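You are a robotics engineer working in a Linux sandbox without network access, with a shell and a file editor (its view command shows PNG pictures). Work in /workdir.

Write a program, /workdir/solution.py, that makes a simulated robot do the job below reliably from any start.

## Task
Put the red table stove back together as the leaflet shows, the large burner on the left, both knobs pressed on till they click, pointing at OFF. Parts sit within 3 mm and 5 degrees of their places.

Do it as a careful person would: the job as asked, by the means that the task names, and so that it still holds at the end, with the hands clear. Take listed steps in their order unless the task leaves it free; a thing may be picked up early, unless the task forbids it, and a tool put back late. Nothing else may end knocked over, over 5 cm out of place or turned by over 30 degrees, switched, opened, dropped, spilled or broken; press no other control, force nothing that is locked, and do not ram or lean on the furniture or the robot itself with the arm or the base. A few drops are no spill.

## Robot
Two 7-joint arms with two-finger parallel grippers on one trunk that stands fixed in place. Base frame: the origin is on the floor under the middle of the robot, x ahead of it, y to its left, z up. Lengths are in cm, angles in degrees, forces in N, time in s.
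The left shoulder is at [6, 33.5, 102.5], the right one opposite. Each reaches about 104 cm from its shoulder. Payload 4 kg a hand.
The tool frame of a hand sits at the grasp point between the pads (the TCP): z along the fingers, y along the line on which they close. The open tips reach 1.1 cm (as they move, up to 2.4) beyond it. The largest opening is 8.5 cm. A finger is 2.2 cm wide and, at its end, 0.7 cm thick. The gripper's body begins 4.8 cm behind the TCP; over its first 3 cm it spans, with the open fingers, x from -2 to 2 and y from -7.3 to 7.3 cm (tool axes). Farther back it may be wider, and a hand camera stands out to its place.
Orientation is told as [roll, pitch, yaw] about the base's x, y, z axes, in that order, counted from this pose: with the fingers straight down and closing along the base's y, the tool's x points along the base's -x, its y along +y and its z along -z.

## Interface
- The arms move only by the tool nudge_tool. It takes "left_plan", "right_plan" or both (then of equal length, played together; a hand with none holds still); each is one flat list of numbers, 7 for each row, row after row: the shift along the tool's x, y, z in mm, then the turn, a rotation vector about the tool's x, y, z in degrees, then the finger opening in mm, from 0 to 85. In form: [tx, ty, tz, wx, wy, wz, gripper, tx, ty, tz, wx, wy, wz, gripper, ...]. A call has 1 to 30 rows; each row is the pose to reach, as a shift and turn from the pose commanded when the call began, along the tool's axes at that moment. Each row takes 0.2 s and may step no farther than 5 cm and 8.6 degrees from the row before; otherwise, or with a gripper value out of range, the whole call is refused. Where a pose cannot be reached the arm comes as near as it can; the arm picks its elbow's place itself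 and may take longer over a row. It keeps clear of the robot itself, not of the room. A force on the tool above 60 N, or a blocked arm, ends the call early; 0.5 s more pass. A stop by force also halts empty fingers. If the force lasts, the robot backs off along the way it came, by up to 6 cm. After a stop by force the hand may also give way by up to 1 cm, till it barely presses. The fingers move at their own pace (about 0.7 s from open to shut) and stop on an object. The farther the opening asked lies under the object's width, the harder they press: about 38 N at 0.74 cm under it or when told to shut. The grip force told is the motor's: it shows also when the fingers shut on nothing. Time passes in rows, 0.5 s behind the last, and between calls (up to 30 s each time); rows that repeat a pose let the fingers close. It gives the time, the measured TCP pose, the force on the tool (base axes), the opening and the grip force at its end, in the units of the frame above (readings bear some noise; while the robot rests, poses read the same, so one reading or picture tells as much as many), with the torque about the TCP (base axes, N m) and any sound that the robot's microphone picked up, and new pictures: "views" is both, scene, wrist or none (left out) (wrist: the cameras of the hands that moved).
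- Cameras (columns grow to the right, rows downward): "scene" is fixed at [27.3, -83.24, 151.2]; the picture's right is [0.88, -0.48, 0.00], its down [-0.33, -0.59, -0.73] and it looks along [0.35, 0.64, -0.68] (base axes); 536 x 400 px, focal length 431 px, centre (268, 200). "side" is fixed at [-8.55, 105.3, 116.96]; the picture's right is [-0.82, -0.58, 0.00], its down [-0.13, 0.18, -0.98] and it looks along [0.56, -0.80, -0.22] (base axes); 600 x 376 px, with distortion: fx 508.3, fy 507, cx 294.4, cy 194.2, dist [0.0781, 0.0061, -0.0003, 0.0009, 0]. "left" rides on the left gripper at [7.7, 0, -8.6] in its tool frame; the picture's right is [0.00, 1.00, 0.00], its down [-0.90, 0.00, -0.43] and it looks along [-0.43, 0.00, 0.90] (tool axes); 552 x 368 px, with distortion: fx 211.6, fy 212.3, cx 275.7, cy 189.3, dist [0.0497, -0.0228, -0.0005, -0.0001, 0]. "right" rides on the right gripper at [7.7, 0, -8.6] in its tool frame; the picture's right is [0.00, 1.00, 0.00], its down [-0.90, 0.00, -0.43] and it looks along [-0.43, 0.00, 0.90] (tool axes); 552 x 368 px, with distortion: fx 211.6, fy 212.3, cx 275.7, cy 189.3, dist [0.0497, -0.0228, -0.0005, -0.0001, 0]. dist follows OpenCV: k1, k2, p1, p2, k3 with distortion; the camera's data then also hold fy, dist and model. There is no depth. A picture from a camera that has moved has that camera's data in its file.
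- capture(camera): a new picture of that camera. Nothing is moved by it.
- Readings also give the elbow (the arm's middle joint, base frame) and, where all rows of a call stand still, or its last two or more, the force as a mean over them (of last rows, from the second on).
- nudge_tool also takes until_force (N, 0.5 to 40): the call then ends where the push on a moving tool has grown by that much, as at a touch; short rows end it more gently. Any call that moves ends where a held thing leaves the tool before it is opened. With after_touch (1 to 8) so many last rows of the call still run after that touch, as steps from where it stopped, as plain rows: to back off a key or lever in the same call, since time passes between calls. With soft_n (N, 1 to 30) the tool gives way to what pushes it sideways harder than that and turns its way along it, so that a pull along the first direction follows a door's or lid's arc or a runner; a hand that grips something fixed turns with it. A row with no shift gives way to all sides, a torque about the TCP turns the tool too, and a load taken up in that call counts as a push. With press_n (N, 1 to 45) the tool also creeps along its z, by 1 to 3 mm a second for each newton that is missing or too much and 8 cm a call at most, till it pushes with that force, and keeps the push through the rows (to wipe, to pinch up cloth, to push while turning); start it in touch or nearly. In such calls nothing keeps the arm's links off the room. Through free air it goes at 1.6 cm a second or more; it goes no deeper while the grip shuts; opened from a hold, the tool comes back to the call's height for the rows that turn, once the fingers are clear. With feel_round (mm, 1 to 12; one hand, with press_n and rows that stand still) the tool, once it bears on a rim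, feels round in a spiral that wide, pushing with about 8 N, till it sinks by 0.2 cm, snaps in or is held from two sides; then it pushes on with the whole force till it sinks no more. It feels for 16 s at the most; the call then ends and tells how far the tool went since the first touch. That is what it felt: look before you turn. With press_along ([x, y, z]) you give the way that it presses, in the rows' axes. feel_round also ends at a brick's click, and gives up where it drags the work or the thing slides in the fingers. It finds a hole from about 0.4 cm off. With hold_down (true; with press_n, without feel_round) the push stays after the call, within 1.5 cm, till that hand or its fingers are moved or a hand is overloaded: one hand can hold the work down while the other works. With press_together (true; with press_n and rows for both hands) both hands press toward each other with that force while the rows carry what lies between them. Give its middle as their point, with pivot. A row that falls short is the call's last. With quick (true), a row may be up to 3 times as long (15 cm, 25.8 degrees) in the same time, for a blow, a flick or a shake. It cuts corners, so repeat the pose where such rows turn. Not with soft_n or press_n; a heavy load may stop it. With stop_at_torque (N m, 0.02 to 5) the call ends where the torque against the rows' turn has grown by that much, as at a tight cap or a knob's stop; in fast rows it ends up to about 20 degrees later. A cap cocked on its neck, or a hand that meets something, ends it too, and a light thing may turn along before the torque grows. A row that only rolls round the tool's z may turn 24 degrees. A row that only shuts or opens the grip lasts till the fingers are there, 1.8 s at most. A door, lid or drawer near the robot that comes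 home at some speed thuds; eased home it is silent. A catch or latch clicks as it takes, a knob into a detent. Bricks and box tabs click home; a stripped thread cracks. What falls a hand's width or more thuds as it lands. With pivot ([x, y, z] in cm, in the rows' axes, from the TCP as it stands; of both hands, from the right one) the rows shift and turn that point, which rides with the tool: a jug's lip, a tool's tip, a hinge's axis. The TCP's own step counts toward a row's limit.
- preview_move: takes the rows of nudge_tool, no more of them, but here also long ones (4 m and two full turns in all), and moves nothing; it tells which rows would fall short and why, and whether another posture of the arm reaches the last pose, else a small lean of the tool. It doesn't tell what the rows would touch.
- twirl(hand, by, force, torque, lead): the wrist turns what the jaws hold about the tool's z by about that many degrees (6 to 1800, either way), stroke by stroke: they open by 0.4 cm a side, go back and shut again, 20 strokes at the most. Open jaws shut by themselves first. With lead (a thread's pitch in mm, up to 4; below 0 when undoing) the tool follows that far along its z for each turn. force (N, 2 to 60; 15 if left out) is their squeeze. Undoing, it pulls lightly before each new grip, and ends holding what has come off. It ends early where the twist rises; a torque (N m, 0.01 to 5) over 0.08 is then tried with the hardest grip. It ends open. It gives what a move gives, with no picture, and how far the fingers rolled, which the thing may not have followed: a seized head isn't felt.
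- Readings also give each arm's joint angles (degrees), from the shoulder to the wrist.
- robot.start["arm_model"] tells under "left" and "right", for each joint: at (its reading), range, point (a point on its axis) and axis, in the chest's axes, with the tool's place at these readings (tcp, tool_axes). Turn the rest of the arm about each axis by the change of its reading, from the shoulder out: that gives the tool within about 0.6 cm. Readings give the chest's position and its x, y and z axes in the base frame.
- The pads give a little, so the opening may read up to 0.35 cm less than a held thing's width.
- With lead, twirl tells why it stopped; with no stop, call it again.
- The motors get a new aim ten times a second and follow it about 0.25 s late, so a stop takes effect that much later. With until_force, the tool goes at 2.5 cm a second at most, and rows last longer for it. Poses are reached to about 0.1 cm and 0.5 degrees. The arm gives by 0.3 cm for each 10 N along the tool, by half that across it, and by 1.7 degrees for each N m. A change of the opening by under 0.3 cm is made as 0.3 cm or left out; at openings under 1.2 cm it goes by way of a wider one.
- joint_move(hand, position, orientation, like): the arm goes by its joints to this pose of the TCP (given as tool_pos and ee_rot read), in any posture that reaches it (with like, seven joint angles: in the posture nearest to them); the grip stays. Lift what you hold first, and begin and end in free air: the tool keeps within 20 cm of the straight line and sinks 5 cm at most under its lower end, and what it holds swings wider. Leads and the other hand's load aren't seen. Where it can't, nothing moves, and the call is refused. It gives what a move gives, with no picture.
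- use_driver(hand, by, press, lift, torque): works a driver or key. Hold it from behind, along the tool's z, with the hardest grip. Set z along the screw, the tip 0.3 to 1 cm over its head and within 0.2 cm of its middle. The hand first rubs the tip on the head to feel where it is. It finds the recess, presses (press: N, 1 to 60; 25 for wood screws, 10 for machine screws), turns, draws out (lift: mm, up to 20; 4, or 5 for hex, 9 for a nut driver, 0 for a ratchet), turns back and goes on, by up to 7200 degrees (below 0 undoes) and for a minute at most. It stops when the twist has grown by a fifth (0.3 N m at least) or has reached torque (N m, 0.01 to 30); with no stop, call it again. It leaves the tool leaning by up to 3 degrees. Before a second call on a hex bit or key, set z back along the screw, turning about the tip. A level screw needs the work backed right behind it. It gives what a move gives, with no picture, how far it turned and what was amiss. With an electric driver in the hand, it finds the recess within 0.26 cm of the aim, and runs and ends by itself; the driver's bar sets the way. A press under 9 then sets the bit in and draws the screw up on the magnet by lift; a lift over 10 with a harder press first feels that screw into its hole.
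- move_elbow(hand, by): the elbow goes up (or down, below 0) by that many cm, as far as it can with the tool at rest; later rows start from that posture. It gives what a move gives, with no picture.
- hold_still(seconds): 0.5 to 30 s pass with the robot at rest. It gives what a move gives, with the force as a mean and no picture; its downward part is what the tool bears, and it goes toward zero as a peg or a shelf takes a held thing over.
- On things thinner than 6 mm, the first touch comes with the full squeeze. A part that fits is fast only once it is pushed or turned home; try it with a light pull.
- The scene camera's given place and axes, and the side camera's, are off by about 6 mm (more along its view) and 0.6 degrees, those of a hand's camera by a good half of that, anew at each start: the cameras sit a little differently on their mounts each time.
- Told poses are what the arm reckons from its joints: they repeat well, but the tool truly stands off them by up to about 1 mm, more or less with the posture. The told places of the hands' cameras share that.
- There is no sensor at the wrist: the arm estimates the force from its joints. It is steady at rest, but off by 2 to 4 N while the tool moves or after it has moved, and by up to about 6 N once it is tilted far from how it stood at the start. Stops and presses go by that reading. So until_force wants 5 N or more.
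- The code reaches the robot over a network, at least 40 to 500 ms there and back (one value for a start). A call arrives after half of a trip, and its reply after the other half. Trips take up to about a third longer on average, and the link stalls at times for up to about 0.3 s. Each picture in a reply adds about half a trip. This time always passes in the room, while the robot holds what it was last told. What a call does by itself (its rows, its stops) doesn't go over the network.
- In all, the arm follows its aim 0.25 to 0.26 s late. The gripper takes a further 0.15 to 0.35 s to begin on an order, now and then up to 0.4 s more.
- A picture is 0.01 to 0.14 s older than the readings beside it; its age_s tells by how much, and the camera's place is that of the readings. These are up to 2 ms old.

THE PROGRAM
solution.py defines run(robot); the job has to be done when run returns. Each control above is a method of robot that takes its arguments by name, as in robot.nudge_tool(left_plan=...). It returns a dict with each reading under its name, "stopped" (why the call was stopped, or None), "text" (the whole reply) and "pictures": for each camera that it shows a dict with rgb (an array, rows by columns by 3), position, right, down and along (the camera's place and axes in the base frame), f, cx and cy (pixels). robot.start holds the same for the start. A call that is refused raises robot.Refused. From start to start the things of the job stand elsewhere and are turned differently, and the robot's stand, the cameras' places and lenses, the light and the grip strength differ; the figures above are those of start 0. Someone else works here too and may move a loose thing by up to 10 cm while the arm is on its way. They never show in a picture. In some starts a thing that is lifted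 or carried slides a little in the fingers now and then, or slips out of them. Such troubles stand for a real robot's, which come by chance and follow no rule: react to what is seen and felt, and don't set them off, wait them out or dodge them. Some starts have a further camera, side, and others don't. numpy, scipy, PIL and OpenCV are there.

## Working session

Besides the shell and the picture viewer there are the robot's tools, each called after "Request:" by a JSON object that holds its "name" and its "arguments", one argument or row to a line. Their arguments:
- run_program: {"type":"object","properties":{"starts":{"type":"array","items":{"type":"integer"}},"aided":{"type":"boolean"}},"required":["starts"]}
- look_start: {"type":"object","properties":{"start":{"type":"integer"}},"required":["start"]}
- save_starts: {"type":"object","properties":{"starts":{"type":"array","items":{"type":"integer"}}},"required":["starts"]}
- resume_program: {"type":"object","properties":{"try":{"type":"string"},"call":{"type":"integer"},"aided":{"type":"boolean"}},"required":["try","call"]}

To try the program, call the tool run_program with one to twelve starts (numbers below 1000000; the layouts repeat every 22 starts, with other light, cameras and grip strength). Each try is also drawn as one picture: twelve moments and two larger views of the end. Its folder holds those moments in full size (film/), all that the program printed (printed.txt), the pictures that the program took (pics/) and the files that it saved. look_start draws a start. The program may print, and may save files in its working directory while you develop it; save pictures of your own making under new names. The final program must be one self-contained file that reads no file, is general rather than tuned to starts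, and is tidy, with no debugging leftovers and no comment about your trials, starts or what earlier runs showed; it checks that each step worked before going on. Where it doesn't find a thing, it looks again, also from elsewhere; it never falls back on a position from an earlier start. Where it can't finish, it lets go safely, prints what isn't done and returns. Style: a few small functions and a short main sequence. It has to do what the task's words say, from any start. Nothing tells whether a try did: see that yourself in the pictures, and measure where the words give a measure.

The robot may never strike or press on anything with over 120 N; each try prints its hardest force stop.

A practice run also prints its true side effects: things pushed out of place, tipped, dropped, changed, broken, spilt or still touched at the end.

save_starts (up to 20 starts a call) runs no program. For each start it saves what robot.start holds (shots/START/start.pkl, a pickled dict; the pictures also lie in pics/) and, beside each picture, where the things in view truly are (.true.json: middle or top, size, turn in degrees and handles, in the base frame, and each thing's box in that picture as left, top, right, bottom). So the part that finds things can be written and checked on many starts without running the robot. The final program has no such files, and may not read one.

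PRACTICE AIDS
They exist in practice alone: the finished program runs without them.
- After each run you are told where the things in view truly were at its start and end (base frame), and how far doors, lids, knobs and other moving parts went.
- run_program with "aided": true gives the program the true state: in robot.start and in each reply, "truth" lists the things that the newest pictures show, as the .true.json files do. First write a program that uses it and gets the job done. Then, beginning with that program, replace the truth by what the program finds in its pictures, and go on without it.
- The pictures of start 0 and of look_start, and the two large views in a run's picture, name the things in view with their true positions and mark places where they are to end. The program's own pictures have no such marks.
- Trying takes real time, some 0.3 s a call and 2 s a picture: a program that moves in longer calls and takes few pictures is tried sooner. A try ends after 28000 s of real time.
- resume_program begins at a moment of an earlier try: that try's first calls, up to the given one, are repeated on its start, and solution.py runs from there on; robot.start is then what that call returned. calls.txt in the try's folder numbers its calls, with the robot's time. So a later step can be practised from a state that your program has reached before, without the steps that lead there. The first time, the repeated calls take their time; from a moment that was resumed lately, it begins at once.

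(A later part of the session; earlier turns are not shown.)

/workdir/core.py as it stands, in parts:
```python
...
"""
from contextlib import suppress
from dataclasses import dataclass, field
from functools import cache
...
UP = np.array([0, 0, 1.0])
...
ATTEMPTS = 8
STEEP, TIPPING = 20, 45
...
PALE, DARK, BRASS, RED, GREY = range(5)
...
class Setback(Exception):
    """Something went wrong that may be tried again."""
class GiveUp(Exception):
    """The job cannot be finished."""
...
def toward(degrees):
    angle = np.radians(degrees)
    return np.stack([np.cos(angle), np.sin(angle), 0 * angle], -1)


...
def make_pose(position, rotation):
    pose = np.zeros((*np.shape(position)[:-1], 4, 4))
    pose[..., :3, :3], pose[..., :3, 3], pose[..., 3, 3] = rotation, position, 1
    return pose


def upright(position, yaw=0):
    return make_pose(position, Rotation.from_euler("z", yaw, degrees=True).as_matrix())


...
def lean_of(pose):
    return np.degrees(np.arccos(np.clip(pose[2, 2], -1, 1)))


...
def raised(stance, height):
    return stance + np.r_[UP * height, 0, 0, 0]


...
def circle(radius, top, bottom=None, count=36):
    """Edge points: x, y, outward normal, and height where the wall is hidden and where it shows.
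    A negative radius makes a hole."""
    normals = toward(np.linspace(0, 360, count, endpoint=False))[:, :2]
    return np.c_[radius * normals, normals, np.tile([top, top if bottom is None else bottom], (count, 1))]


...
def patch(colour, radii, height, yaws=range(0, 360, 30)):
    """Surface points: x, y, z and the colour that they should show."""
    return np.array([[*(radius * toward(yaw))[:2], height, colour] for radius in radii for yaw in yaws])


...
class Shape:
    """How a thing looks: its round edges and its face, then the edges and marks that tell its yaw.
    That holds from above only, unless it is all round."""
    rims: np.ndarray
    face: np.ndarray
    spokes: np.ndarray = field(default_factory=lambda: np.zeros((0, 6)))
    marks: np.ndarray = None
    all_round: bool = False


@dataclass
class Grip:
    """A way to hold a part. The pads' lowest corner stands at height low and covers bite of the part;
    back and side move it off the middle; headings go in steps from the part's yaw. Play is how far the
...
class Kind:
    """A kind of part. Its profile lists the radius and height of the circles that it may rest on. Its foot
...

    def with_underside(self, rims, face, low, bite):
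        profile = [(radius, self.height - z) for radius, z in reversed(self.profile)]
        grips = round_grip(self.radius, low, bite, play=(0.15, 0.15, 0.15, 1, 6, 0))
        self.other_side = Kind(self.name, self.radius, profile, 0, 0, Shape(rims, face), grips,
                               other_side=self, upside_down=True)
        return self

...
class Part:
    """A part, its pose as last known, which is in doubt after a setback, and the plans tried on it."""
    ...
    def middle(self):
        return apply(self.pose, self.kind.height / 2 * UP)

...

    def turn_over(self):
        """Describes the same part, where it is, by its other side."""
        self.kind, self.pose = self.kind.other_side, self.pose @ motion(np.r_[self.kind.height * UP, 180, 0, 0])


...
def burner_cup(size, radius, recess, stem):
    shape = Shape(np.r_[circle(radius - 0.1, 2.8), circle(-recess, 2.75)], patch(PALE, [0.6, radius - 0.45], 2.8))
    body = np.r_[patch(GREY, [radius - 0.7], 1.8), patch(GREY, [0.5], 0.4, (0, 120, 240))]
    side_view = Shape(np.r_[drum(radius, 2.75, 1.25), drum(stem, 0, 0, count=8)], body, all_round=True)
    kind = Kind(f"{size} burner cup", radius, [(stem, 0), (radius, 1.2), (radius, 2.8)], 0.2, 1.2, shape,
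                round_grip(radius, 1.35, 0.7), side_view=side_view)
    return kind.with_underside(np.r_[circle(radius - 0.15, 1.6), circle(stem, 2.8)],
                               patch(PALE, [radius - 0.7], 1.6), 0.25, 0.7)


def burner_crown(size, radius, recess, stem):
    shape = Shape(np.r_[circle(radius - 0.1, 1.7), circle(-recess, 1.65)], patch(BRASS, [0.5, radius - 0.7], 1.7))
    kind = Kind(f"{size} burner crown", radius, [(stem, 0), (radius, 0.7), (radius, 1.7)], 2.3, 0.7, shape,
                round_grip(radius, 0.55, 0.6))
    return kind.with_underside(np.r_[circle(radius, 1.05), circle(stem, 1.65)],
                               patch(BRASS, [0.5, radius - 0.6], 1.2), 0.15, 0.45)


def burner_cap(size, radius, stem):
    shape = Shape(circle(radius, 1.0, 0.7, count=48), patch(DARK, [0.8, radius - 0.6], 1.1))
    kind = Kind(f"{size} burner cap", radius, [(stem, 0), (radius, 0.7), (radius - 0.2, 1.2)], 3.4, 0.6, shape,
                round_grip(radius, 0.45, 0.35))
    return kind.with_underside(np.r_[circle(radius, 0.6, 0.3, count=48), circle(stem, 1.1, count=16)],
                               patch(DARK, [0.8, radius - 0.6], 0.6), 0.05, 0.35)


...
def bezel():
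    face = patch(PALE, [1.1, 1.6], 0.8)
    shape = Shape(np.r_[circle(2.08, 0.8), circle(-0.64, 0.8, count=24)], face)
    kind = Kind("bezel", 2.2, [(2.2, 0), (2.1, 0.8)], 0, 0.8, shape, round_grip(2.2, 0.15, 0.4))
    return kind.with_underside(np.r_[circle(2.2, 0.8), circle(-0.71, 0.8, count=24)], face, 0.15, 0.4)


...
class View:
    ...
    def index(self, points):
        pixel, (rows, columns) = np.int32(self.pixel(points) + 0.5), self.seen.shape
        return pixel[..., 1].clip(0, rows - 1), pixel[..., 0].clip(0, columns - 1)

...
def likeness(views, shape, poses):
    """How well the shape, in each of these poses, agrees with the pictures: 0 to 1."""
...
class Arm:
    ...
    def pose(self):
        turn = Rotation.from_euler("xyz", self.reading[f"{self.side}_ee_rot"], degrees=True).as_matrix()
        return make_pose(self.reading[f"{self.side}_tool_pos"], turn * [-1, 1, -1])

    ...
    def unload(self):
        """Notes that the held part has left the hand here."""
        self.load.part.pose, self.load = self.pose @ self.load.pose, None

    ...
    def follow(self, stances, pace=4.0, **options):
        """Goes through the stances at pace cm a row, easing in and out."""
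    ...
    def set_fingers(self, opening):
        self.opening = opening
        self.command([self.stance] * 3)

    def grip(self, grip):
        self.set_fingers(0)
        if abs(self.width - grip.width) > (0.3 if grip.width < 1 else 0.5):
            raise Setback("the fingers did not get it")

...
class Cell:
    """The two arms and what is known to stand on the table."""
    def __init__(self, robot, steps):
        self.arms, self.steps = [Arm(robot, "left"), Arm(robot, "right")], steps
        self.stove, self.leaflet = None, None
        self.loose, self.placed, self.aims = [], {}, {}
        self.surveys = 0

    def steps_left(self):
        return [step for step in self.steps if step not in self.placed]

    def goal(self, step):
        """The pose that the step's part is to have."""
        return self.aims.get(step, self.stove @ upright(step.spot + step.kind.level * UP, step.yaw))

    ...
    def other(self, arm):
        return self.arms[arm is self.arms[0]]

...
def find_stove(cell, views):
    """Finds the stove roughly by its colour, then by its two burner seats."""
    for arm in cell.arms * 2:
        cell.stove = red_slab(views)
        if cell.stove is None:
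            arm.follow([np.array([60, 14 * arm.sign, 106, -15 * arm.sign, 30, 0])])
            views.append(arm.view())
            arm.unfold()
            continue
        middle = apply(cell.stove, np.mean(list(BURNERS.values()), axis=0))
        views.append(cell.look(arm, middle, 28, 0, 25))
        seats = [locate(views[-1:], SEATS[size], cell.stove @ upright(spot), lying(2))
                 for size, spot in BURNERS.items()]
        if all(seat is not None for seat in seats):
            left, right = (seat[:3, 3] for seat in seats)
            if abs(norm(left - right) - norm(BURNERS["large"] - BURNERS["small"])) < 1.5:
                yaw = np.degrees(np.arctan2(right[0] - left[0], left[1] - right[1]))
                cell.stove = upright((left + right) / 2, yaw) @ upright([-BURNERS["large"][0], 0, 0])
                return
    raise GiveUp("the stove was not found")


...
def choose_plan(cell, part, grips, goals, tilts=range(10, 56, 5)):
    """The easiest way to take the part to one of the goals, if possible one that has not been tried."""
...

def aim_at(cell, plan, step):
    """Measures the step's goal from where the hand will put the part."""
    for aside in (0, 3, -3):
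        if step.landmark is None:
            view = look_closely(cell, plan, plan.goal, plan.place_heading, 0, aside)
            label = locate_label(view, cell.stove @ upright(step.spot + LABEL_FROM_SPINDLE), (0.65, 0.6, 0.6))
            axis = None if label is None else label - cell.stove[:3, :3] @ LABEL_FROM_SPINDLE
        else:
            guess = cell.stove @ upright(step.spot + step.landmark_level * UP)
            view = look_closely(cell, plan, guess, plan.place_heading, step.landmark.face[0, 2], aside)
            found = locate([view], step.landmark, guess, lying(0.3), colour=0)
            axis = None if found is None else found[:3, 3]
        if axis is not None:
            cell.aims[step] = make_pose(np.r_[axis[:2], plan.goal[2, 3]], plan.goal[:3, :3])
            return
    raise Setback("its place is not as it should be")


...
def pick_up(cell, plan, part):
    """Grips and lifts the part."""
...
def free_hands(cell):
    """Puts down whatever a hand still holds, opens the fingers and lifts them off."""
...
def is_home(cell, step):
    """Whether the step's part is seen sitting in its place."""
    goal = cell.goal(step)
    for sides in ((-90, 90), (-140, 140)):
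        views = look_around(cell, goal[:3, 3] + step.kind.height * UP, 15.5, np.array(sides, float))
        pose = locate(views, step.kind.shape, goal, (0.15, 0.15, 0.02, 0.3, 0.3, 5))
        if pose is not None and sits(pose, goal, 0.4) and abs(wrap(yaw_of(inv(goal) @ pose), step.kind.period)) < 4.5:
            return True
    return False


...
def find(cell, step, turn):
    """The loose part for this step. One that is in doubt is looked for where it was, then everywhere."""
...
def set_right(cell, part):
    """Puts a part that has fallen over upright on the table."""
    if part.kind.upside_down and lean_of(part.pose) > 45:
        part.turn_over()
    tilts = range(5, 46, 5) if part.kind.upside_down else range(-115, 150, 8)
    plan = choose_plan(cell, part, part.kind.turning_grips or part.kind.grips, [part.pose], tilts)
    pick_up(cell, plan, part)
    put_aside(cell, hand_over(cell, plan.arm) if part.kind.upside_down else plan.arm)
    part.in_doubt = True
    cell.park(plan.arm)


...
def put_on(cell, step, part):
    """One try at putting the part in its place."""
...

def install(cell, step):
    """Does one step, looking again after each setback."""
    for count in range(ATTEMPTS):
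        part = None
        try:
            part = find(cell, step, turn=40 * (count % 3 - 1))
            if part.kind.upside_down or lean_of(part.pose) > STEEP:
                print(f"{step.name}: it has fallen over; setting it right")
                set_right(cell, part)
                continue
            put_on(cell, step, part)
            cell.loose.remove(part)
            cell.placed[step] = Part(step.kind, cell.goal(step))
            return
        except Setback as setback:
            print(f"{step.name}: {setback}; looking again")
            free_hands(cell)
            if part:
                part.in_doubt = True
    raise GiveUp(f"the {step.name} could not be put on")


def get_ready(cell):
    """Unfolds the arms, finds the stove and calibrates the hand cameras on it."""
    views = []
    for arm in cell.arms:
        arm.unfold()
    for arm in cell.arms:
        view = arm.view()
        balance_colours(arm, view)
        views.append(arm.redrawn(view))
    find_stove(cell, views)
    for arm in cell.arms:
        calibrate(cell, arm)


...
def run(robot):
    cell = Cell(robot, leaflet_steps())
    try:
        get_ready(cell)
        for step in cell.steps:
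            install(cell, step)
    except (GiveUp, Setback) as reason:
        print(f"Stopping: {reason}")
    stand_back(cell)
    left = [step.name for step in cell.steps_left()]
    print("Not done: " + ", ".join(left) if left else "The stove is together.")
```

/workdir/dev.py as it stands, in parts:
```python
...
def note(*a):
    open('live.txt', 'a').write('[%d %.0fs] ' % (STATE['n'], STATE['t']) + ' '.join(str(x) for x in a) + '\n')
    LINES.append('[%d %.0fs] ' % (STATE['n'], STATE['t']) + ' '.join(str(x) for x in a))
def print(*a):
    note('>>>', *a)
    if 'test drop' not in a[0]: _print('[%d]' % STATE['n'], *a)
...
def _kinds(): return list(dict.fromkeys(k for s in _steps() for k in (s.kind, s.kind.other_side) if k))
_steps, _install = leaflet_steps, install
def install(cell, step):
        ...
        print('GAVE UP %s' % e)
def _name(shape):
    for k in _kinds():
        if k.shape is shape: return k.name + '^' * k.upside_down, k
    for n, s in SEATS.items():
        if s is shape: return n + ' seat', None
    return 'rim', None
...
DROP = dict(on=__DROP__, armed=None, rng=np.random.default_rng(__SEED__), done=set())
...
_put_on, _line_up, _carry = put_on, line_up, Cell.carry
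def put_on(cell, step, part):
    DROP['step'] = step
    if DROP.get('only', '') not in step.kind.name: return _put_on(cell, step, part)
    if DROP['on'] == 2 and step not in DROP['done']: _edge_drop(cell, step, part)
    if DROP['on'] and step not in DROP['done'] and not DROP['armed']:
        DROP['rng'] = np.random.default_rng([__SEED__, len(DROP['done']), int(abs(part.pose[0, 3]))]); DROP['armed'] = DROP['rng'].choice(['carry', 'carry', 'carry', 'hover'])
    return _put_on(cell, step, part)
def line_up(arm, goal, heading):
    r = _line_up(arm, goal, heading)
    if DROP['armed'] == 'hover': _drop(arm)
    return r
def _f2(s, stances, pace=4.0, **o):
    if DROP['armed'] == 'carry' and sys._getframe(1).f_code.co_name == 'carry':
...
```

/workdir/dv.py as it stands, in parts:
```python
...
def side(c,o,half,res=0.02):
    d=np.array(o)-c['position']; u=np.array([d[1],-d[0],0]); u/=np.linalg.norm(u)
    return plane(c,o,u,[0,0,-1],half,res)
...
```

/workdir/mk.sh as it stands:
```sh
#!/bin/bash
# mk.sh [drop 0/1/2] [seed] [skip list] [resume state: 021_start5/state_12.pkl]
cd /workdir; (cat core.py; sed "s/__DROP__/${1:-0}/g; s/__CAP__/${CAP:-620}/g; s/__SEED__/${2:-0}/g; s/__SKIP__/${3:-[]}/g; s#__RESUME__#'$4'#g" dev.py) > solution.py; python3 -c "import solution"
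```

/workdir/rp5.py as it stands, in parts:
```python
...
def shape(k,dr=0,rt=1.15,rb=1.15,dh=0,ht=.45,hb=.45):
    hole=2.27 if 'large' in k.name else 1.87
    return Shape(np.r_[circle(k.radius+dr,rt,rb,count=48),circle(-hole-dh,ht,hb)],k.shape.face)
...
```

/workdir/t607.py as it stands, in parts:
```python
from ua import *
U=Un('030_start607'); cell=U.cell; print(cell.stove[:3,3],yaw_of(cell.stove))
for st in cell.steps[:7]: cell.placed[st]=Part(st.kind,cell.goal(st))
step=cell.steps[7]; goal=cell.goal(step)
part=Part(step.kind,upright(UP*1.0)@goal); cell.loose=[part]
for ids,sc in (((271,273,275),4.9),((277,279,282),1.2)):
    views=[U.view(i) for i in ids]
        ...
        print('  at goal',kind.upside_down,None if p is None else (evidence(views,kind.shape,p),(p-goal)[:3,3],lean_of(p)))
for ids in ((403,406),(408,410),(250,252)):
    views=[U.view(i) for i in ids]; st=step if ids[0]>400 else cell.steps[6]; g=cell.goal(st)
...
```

```bash
cd /workdir && python3 - <<'EOF'
s=open('core.py').read()
def rep(a,b):
    global s
    assert s.count(a)==1,(s.count(a),a)
    s=s.replace(a,b)
rep("""from contextlib import suppress
""","""from collections import Counter
from contextlib import suppress
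""")
rep('''    That holds from above only, unless it is all round."""
''','''    That holds from above only, unless it is all round. Telltale edges tell it from its other side."""
''')
rep("""    all_round: bool = False


@dataclass
class Grip:""","""    all_round: bool = False
    telltale: np.ndarray = None


@dataclass
class Grip:""")
rep("""    def with_underside(self, rims, face, low, bite):""","""    def with_underside(self, shape, low, bite):""")
rep("""        self.other_side = Kind(self.name, self.radius, profile, 0, 0, Shape(rims, face), grips,
                               other_side=self, upside_down=True)
""","""        self.other_side = Kind(self.name, self.radius, profile, 0, 0, shape, grips, other_side=self, upside_down=True)
""")
rep("""    return kind.with_underside(np.r_[circle(radius - 0.15, 1.6), circle(stem, 2.8)],
                               patch(PALE, [radius - 0.7], 1.6), 0.25, 0.7)
""","""    underside = Shape(np.r_[circle(radius - 0.15, 1.6), circle(stem, 2.8)], patch(PALE, [radius - 0.7], 1.6))
    return kind.with_underside(underside, 0.25, 0.7)
""")
rep("""    return kind.with_underside(np.r_[circle(radius, 1.05), circle(stem, 1.65)],
                               patch(BRASS, [0.5, radius - 0.6], 1.2), 0.15, 0.45)
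""","""    underside = Shape(np.r_[circle(radius, 1.05), circle(stem, 1.65)], patch(BRASS, [0.5, radius - 0.6], 1.2))
    return kind.with_underside(underside, 0.15, 0.45)
""")
rep("""    return kind.with_underside(np.r_[circle(radius, 0.6, 0.3, count=48), circle(stem, 1.1, count=16)],
                               patch(DARK, [0.8, radius - 0.6], 0.6), 0.05, 0.35)
""","""    spigot = circle(stem, 1.1, count=16)
    underside = Shape(np.r_[circle(radius, 0.6, 0.3, count=48), spigot], patch(DARK, [0.8, radius - 0.6], 0.6),
                      telltale=spigot)
    return kind.with_underside(underside, 0.05, 0.35)
""")
rep("""    return kind.with_underside(np.r_[circle(2.2, 0.8), circle(-0.71, 0.8, count=24)], face, 0.15, 0.4)""",
"""    return kind.with_underside(Shape(np.r_[circle(2.2, 0.8), circle(-0.71, 0.8, count=24)], face), 0.15, 0.4)""")
rep("""        if abs(self.width - grip.width) > (0.3 if grip.width < 1 else 0.5):""","""        if not -0.3 < self.width - grip.width < 0.2:""")
rep("""        self.surveys = 0
""","""        self.surveys, self.attempts = 0, Counter()
""")
rep('''def aim_at(cell, plan, step):
    """Measures the step's goal from where the hand will put the part."""
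''','''def centred(cell, step, axis):
    """The axis drawn a little toward those aimed at lower down, so that the play does not add up along a stack."""
    lower = [aim[:2, 3] for other, aim in cell.aims.items() if other.spot is step.spot and other is not step]
    if step.landmark is None or not lower:
        return axis
    return axis + np.clip((np.mean(lower, axis=0) - axis) / 2, -0.06, 0.06)


def aim_at(cell, plan, step):
    """Measures the step's goal from where the hand will put the part."""
''')
rep("""            cell.aims[step] = make_pose(np.r_[axis[:2], plan.goal[2, 3]], plan.goal[:3, :3])""",
"""            cell.aims[step] = make_pose(np.r_[centred(cell, step, axis[:2]), plan.goal[2, 3]], plan.goal[:3, :3])""")
rep("""(0.15, 0.15, 0.02, 0.3, 0.3, 5))""","""(0.15, 0.15, 0.5, 0.3, 0.3, 5))""")
rep("""            continue
        ground = cell.ground(pose[:3, 3])
""","""            continue
        if shape.telltale is not None and likeness(views, Shape(shape.telltale, shape.face), pose[None])[0] < 0.15:
            continue
        ground = cell.ground(pose[:3, 3])
""")
rep('''    """Puts a part that has fallen over upright on the table."""''','''    """Puts a part that has fallen over, or is in the way, upright on the table."""''')
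a=s.index('def install(cell, step):'); b=s.index('def get_ready(cell):')
s=s[:a]+'''def to_be_moved(cell, step, part):
    """The step's part if it has fallen over, or else another loose part that lies on the step's place, or None."""
    if part.kind.upside_down or lean_of(part.pose) > STEEP:
        return part
    return next((other for other in cell.loose if other is not part and not other.in_doubt
                 and other.overlaps(cell.goal(step), step.kind.radius)), None)


def knocked_off(cell, step, part):
    """The last step on the same burner if its part is no longer home, or None. One that is covered is not checked."""
    for lower in [other for other in cell.placed if other.spot is step.spot and other.kind.level > 0][-1:]:
        placed = cell.placed[lower]
        covered = part.overlaps(placed.pose, lower.kind.radius) and part.pose[2, 3] > placed.middle[2]
        if not covered and not is_home(cell, lower):
            return lower
    return None


def attempt(cell, step):
    """One go at a step: it puts the part on, or first sets right what an earlier setback has upset."""
    count, part = cell.attempts[step], None
    if count == ATTEMPTS:
        raise GiveUp(f"the {step.name} could not be put on")
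    cell.attempts[step] += 1
    try:
        part = find(cell, step, turn=40 * (count % 3 - 1))
        if stray := to_be_moved(cell, step, part):
            print(f"{step.name}: setting the {stray.kind.name} upright on the table first")
            set_right(cell, part := stray)
        elif count and (lower := knocked_off(cell, step, part)):
            print(f"{step.name}: the {lower.name} has come off; putting it back first")
            cell.loose.append(Part(lower.kind, cell.placed.pop(lower).pose, in_doubt=True))
        else:
            put_on(cell, step, part)
            cell.loose.remove(part)
            cell.placed[step] = Part(step.kind, cell.goal(step))
    except Setback as setback:
        print(f"{step.name}: {setback}; looking again")
        free_hands(cell)
        if part:
            part.in_doubt = True


'''+s[b:]
rep("""        for step in cell.steps:
            install(cell, step)
""","""        while cell.steps_left():
            attempt(cell, cell.steps_left()[0])
""")
rep('''    def turn_over(self):
''','''    def overlaps(self, pose, radius):
        return norm((self.middle - pose[:3, 3])[:2]) < self.kind.radius + radius

    def turn_over(self):
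''')
open('core.py','w').write(s)
EOF
awk 'length>120{print FNR": "$0}' core.py; python3 -c "import core"; sed -n '150,200p' dev.py
```

```text
    import os; note('cwd', os.getcwd())
    if DROP['on'] == 9:
        n = int(os.getcwd().rstrip('/').split('start')[-1]) if 'start' in os.getcwd() else 0
        DROP['on'], DROP['only'] = (2, ('ring', 'cup', 'crown', 'cap', 'support', 'bezel', 'knob')[n % 10 % 7]) if n >= 1000 else (0, '')
        if n >= 3000: DROP.update(on=1, only='', cap=1000, full=True)
        elif n >= 2000: DROP.update(on=2, only='knob', cap=680, full=True)
    try: _run(Spy(robot))
    finally:
        note('wall %.0f cpu %.0f' % (time.time() - w0, time.process_time()), {k: round(v) for k, v in STATE.items() if k not in ('truth', 'n', 't', 'n0')})
        open('log.txt', 'w').write('\n'.join(LINES) + '\n'); pickle.dump(LOG, open('log.pkl', 'wb'))
```

```bash
cd /workdir && python3 - <<'EOF'
s=open('dev.py').read()
a=s.index('_steps, _install = leaflet_steps, install'); b=s.index('def _name(shape):')
s=s[:a]+'''_steps, _attempt, _left = leaflet_steps, attempt, Cell.steps_left
SKIPPED = []
Cell.steps_left = lambda s: [x for x in _left(s) if sys._getframe(1).f_code.co_name != 'run' or x not in SKIPPED]
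def attempt(cell, step):
    if any(w in step.name for w in __SKIP__ + DROP.get('skip', [])): return SKIPPED.append(step)
    if not DROP.get('full') and DROP.get('only') and DROP['only'] not in step.kind.name and not (DROP['only'] in ('crown', 'cap') and 'cup' in step.name) and not (DROP['only'] == 'cap' and 'crown' in step.name) and not (DROP['only'] == 'support' and 'ring' in step.name): return SKIPPED.append(step)
    try: _attempt(cell, step)
    except GiveUp as e:
        if not DROP['on']: raise
        print('GAVE UP %s' % e); SKIPPED.append(step)
'''+s[b:]
s=s.replace('''    DROP['step'] = step
''','''    DROP['step'] = step
    if DROP.get('knock') and DROP['knock'][0] in step.name and step not in DROP['done']:
        lower = [o for o in cell.placed if o.spot is step.spot][-1]; real = cell.placed[lower]; pose = real.pose.copy()
        rng = np.random.default_rng([__SEED__, int(abs(part.pose[0, 3]))]); to = upright(rng.uniform(5, 10) * toward(rng.uniform(110, 250))) @ pose
        plan = choose_plan(cell, real, real.kind.grips, [pose]); pick_up(cell, plan, real)
        plan.arm.follow([plan.arm.stance + np.r_[(to - pose)[:3, 3], 0, 0, 0]], pace=1); plan.arm.unload(); plan.arm.set_fingers(plan.grip.opening); plan.arm.follow([raised(plan.arm.stance, 5)])
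        real.pose = pose; note('KNOCKED', lower.name)
        if not DROP['knock'][1]: DROP['done'].add(step); raise Setback('test drop')
        DROP['armed'] = 'hover'
        return _put_on(cell, step, part)
''')
s=s.replace('''        if n >= 3000: DROP''','''        if n >= 4000: DROP.update(on=0, only='', cap=700, full=True, knock=(('cap', 'support')[n % 2], n // 2 % 2), skip=['bezel', 'knob'] + ['support'] * (n % 2 == 0))
        elif n >= 3000: DROP''')
open('dev.py','w').write(s)
EOF
CAP=620 ./mk.sh 9 1; cp core.py core_v031.py; sed -i 's/^for ids in ((403/sys.exit()\nfor ids in ((403/' t607.py; python3 t607.py
```

```text
[73.97 -5.15 80.01] -0.07358777439153129
(271, 273, 275) False [(np.float64(23.9), [0.11, 0.05, 0.49], 3), (np.float64(22.3), [0.11, 0.05, 0.52], 4), (np.float64(10.5), [0.13, 0.15, 0.21], 17), (np.float64(10.1), [-0.09, 0.15, -0.07], 23), (np.float64(10.2), [0.16, -0.09, 0.6], 15), (np.float64(13.6), [0.38, -0.02, -0.31], 15), (np.float64(13.3), [-0.01, 0.09, 0.14], 14), (np.float64(23.1), [0.12, 0.06, 0.46], 1)]
(271, 273, 275) True []
  at goal False (np.float64(23.97281542406417), array([ 0.11,  0.03, -0.03]), np.float64(2.078642923776625))
  at goal True (np.float64(22.07837298000709), array([0.1 , 0.05, 0.37]), np.float64(2.8484962440888872))
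(277, 279, 282) False [(np.float64(21.5), [0.12, 0.04, 0.5], 3), (np.float64(21.1), [0.13, 0.04, 0.53], 4), (np.float64(19.5), [0.13, 0.05, 0.45], 2), (np.float64(11.6), [0.04, 0.11, 0.17], 15), (np.float64(21.6), [0.12, 0.04, 0.51], 2), (np.float64(7.6), [0.42, 0.03, -0.36], 5), (np.float64(19.4), [0.12, 0.05, 0.46], 1)]
(277, 279, 282) True []
  at goal False (np.float64(22.110501837294734), array([ 0.12,  0.02, -0.02]), np.float64(2.162514002368965))
  at goal True (np.float64(21.477971422759254), array([0.11, 0.04, 0.39]), np.float64(2.928915147182191))
```

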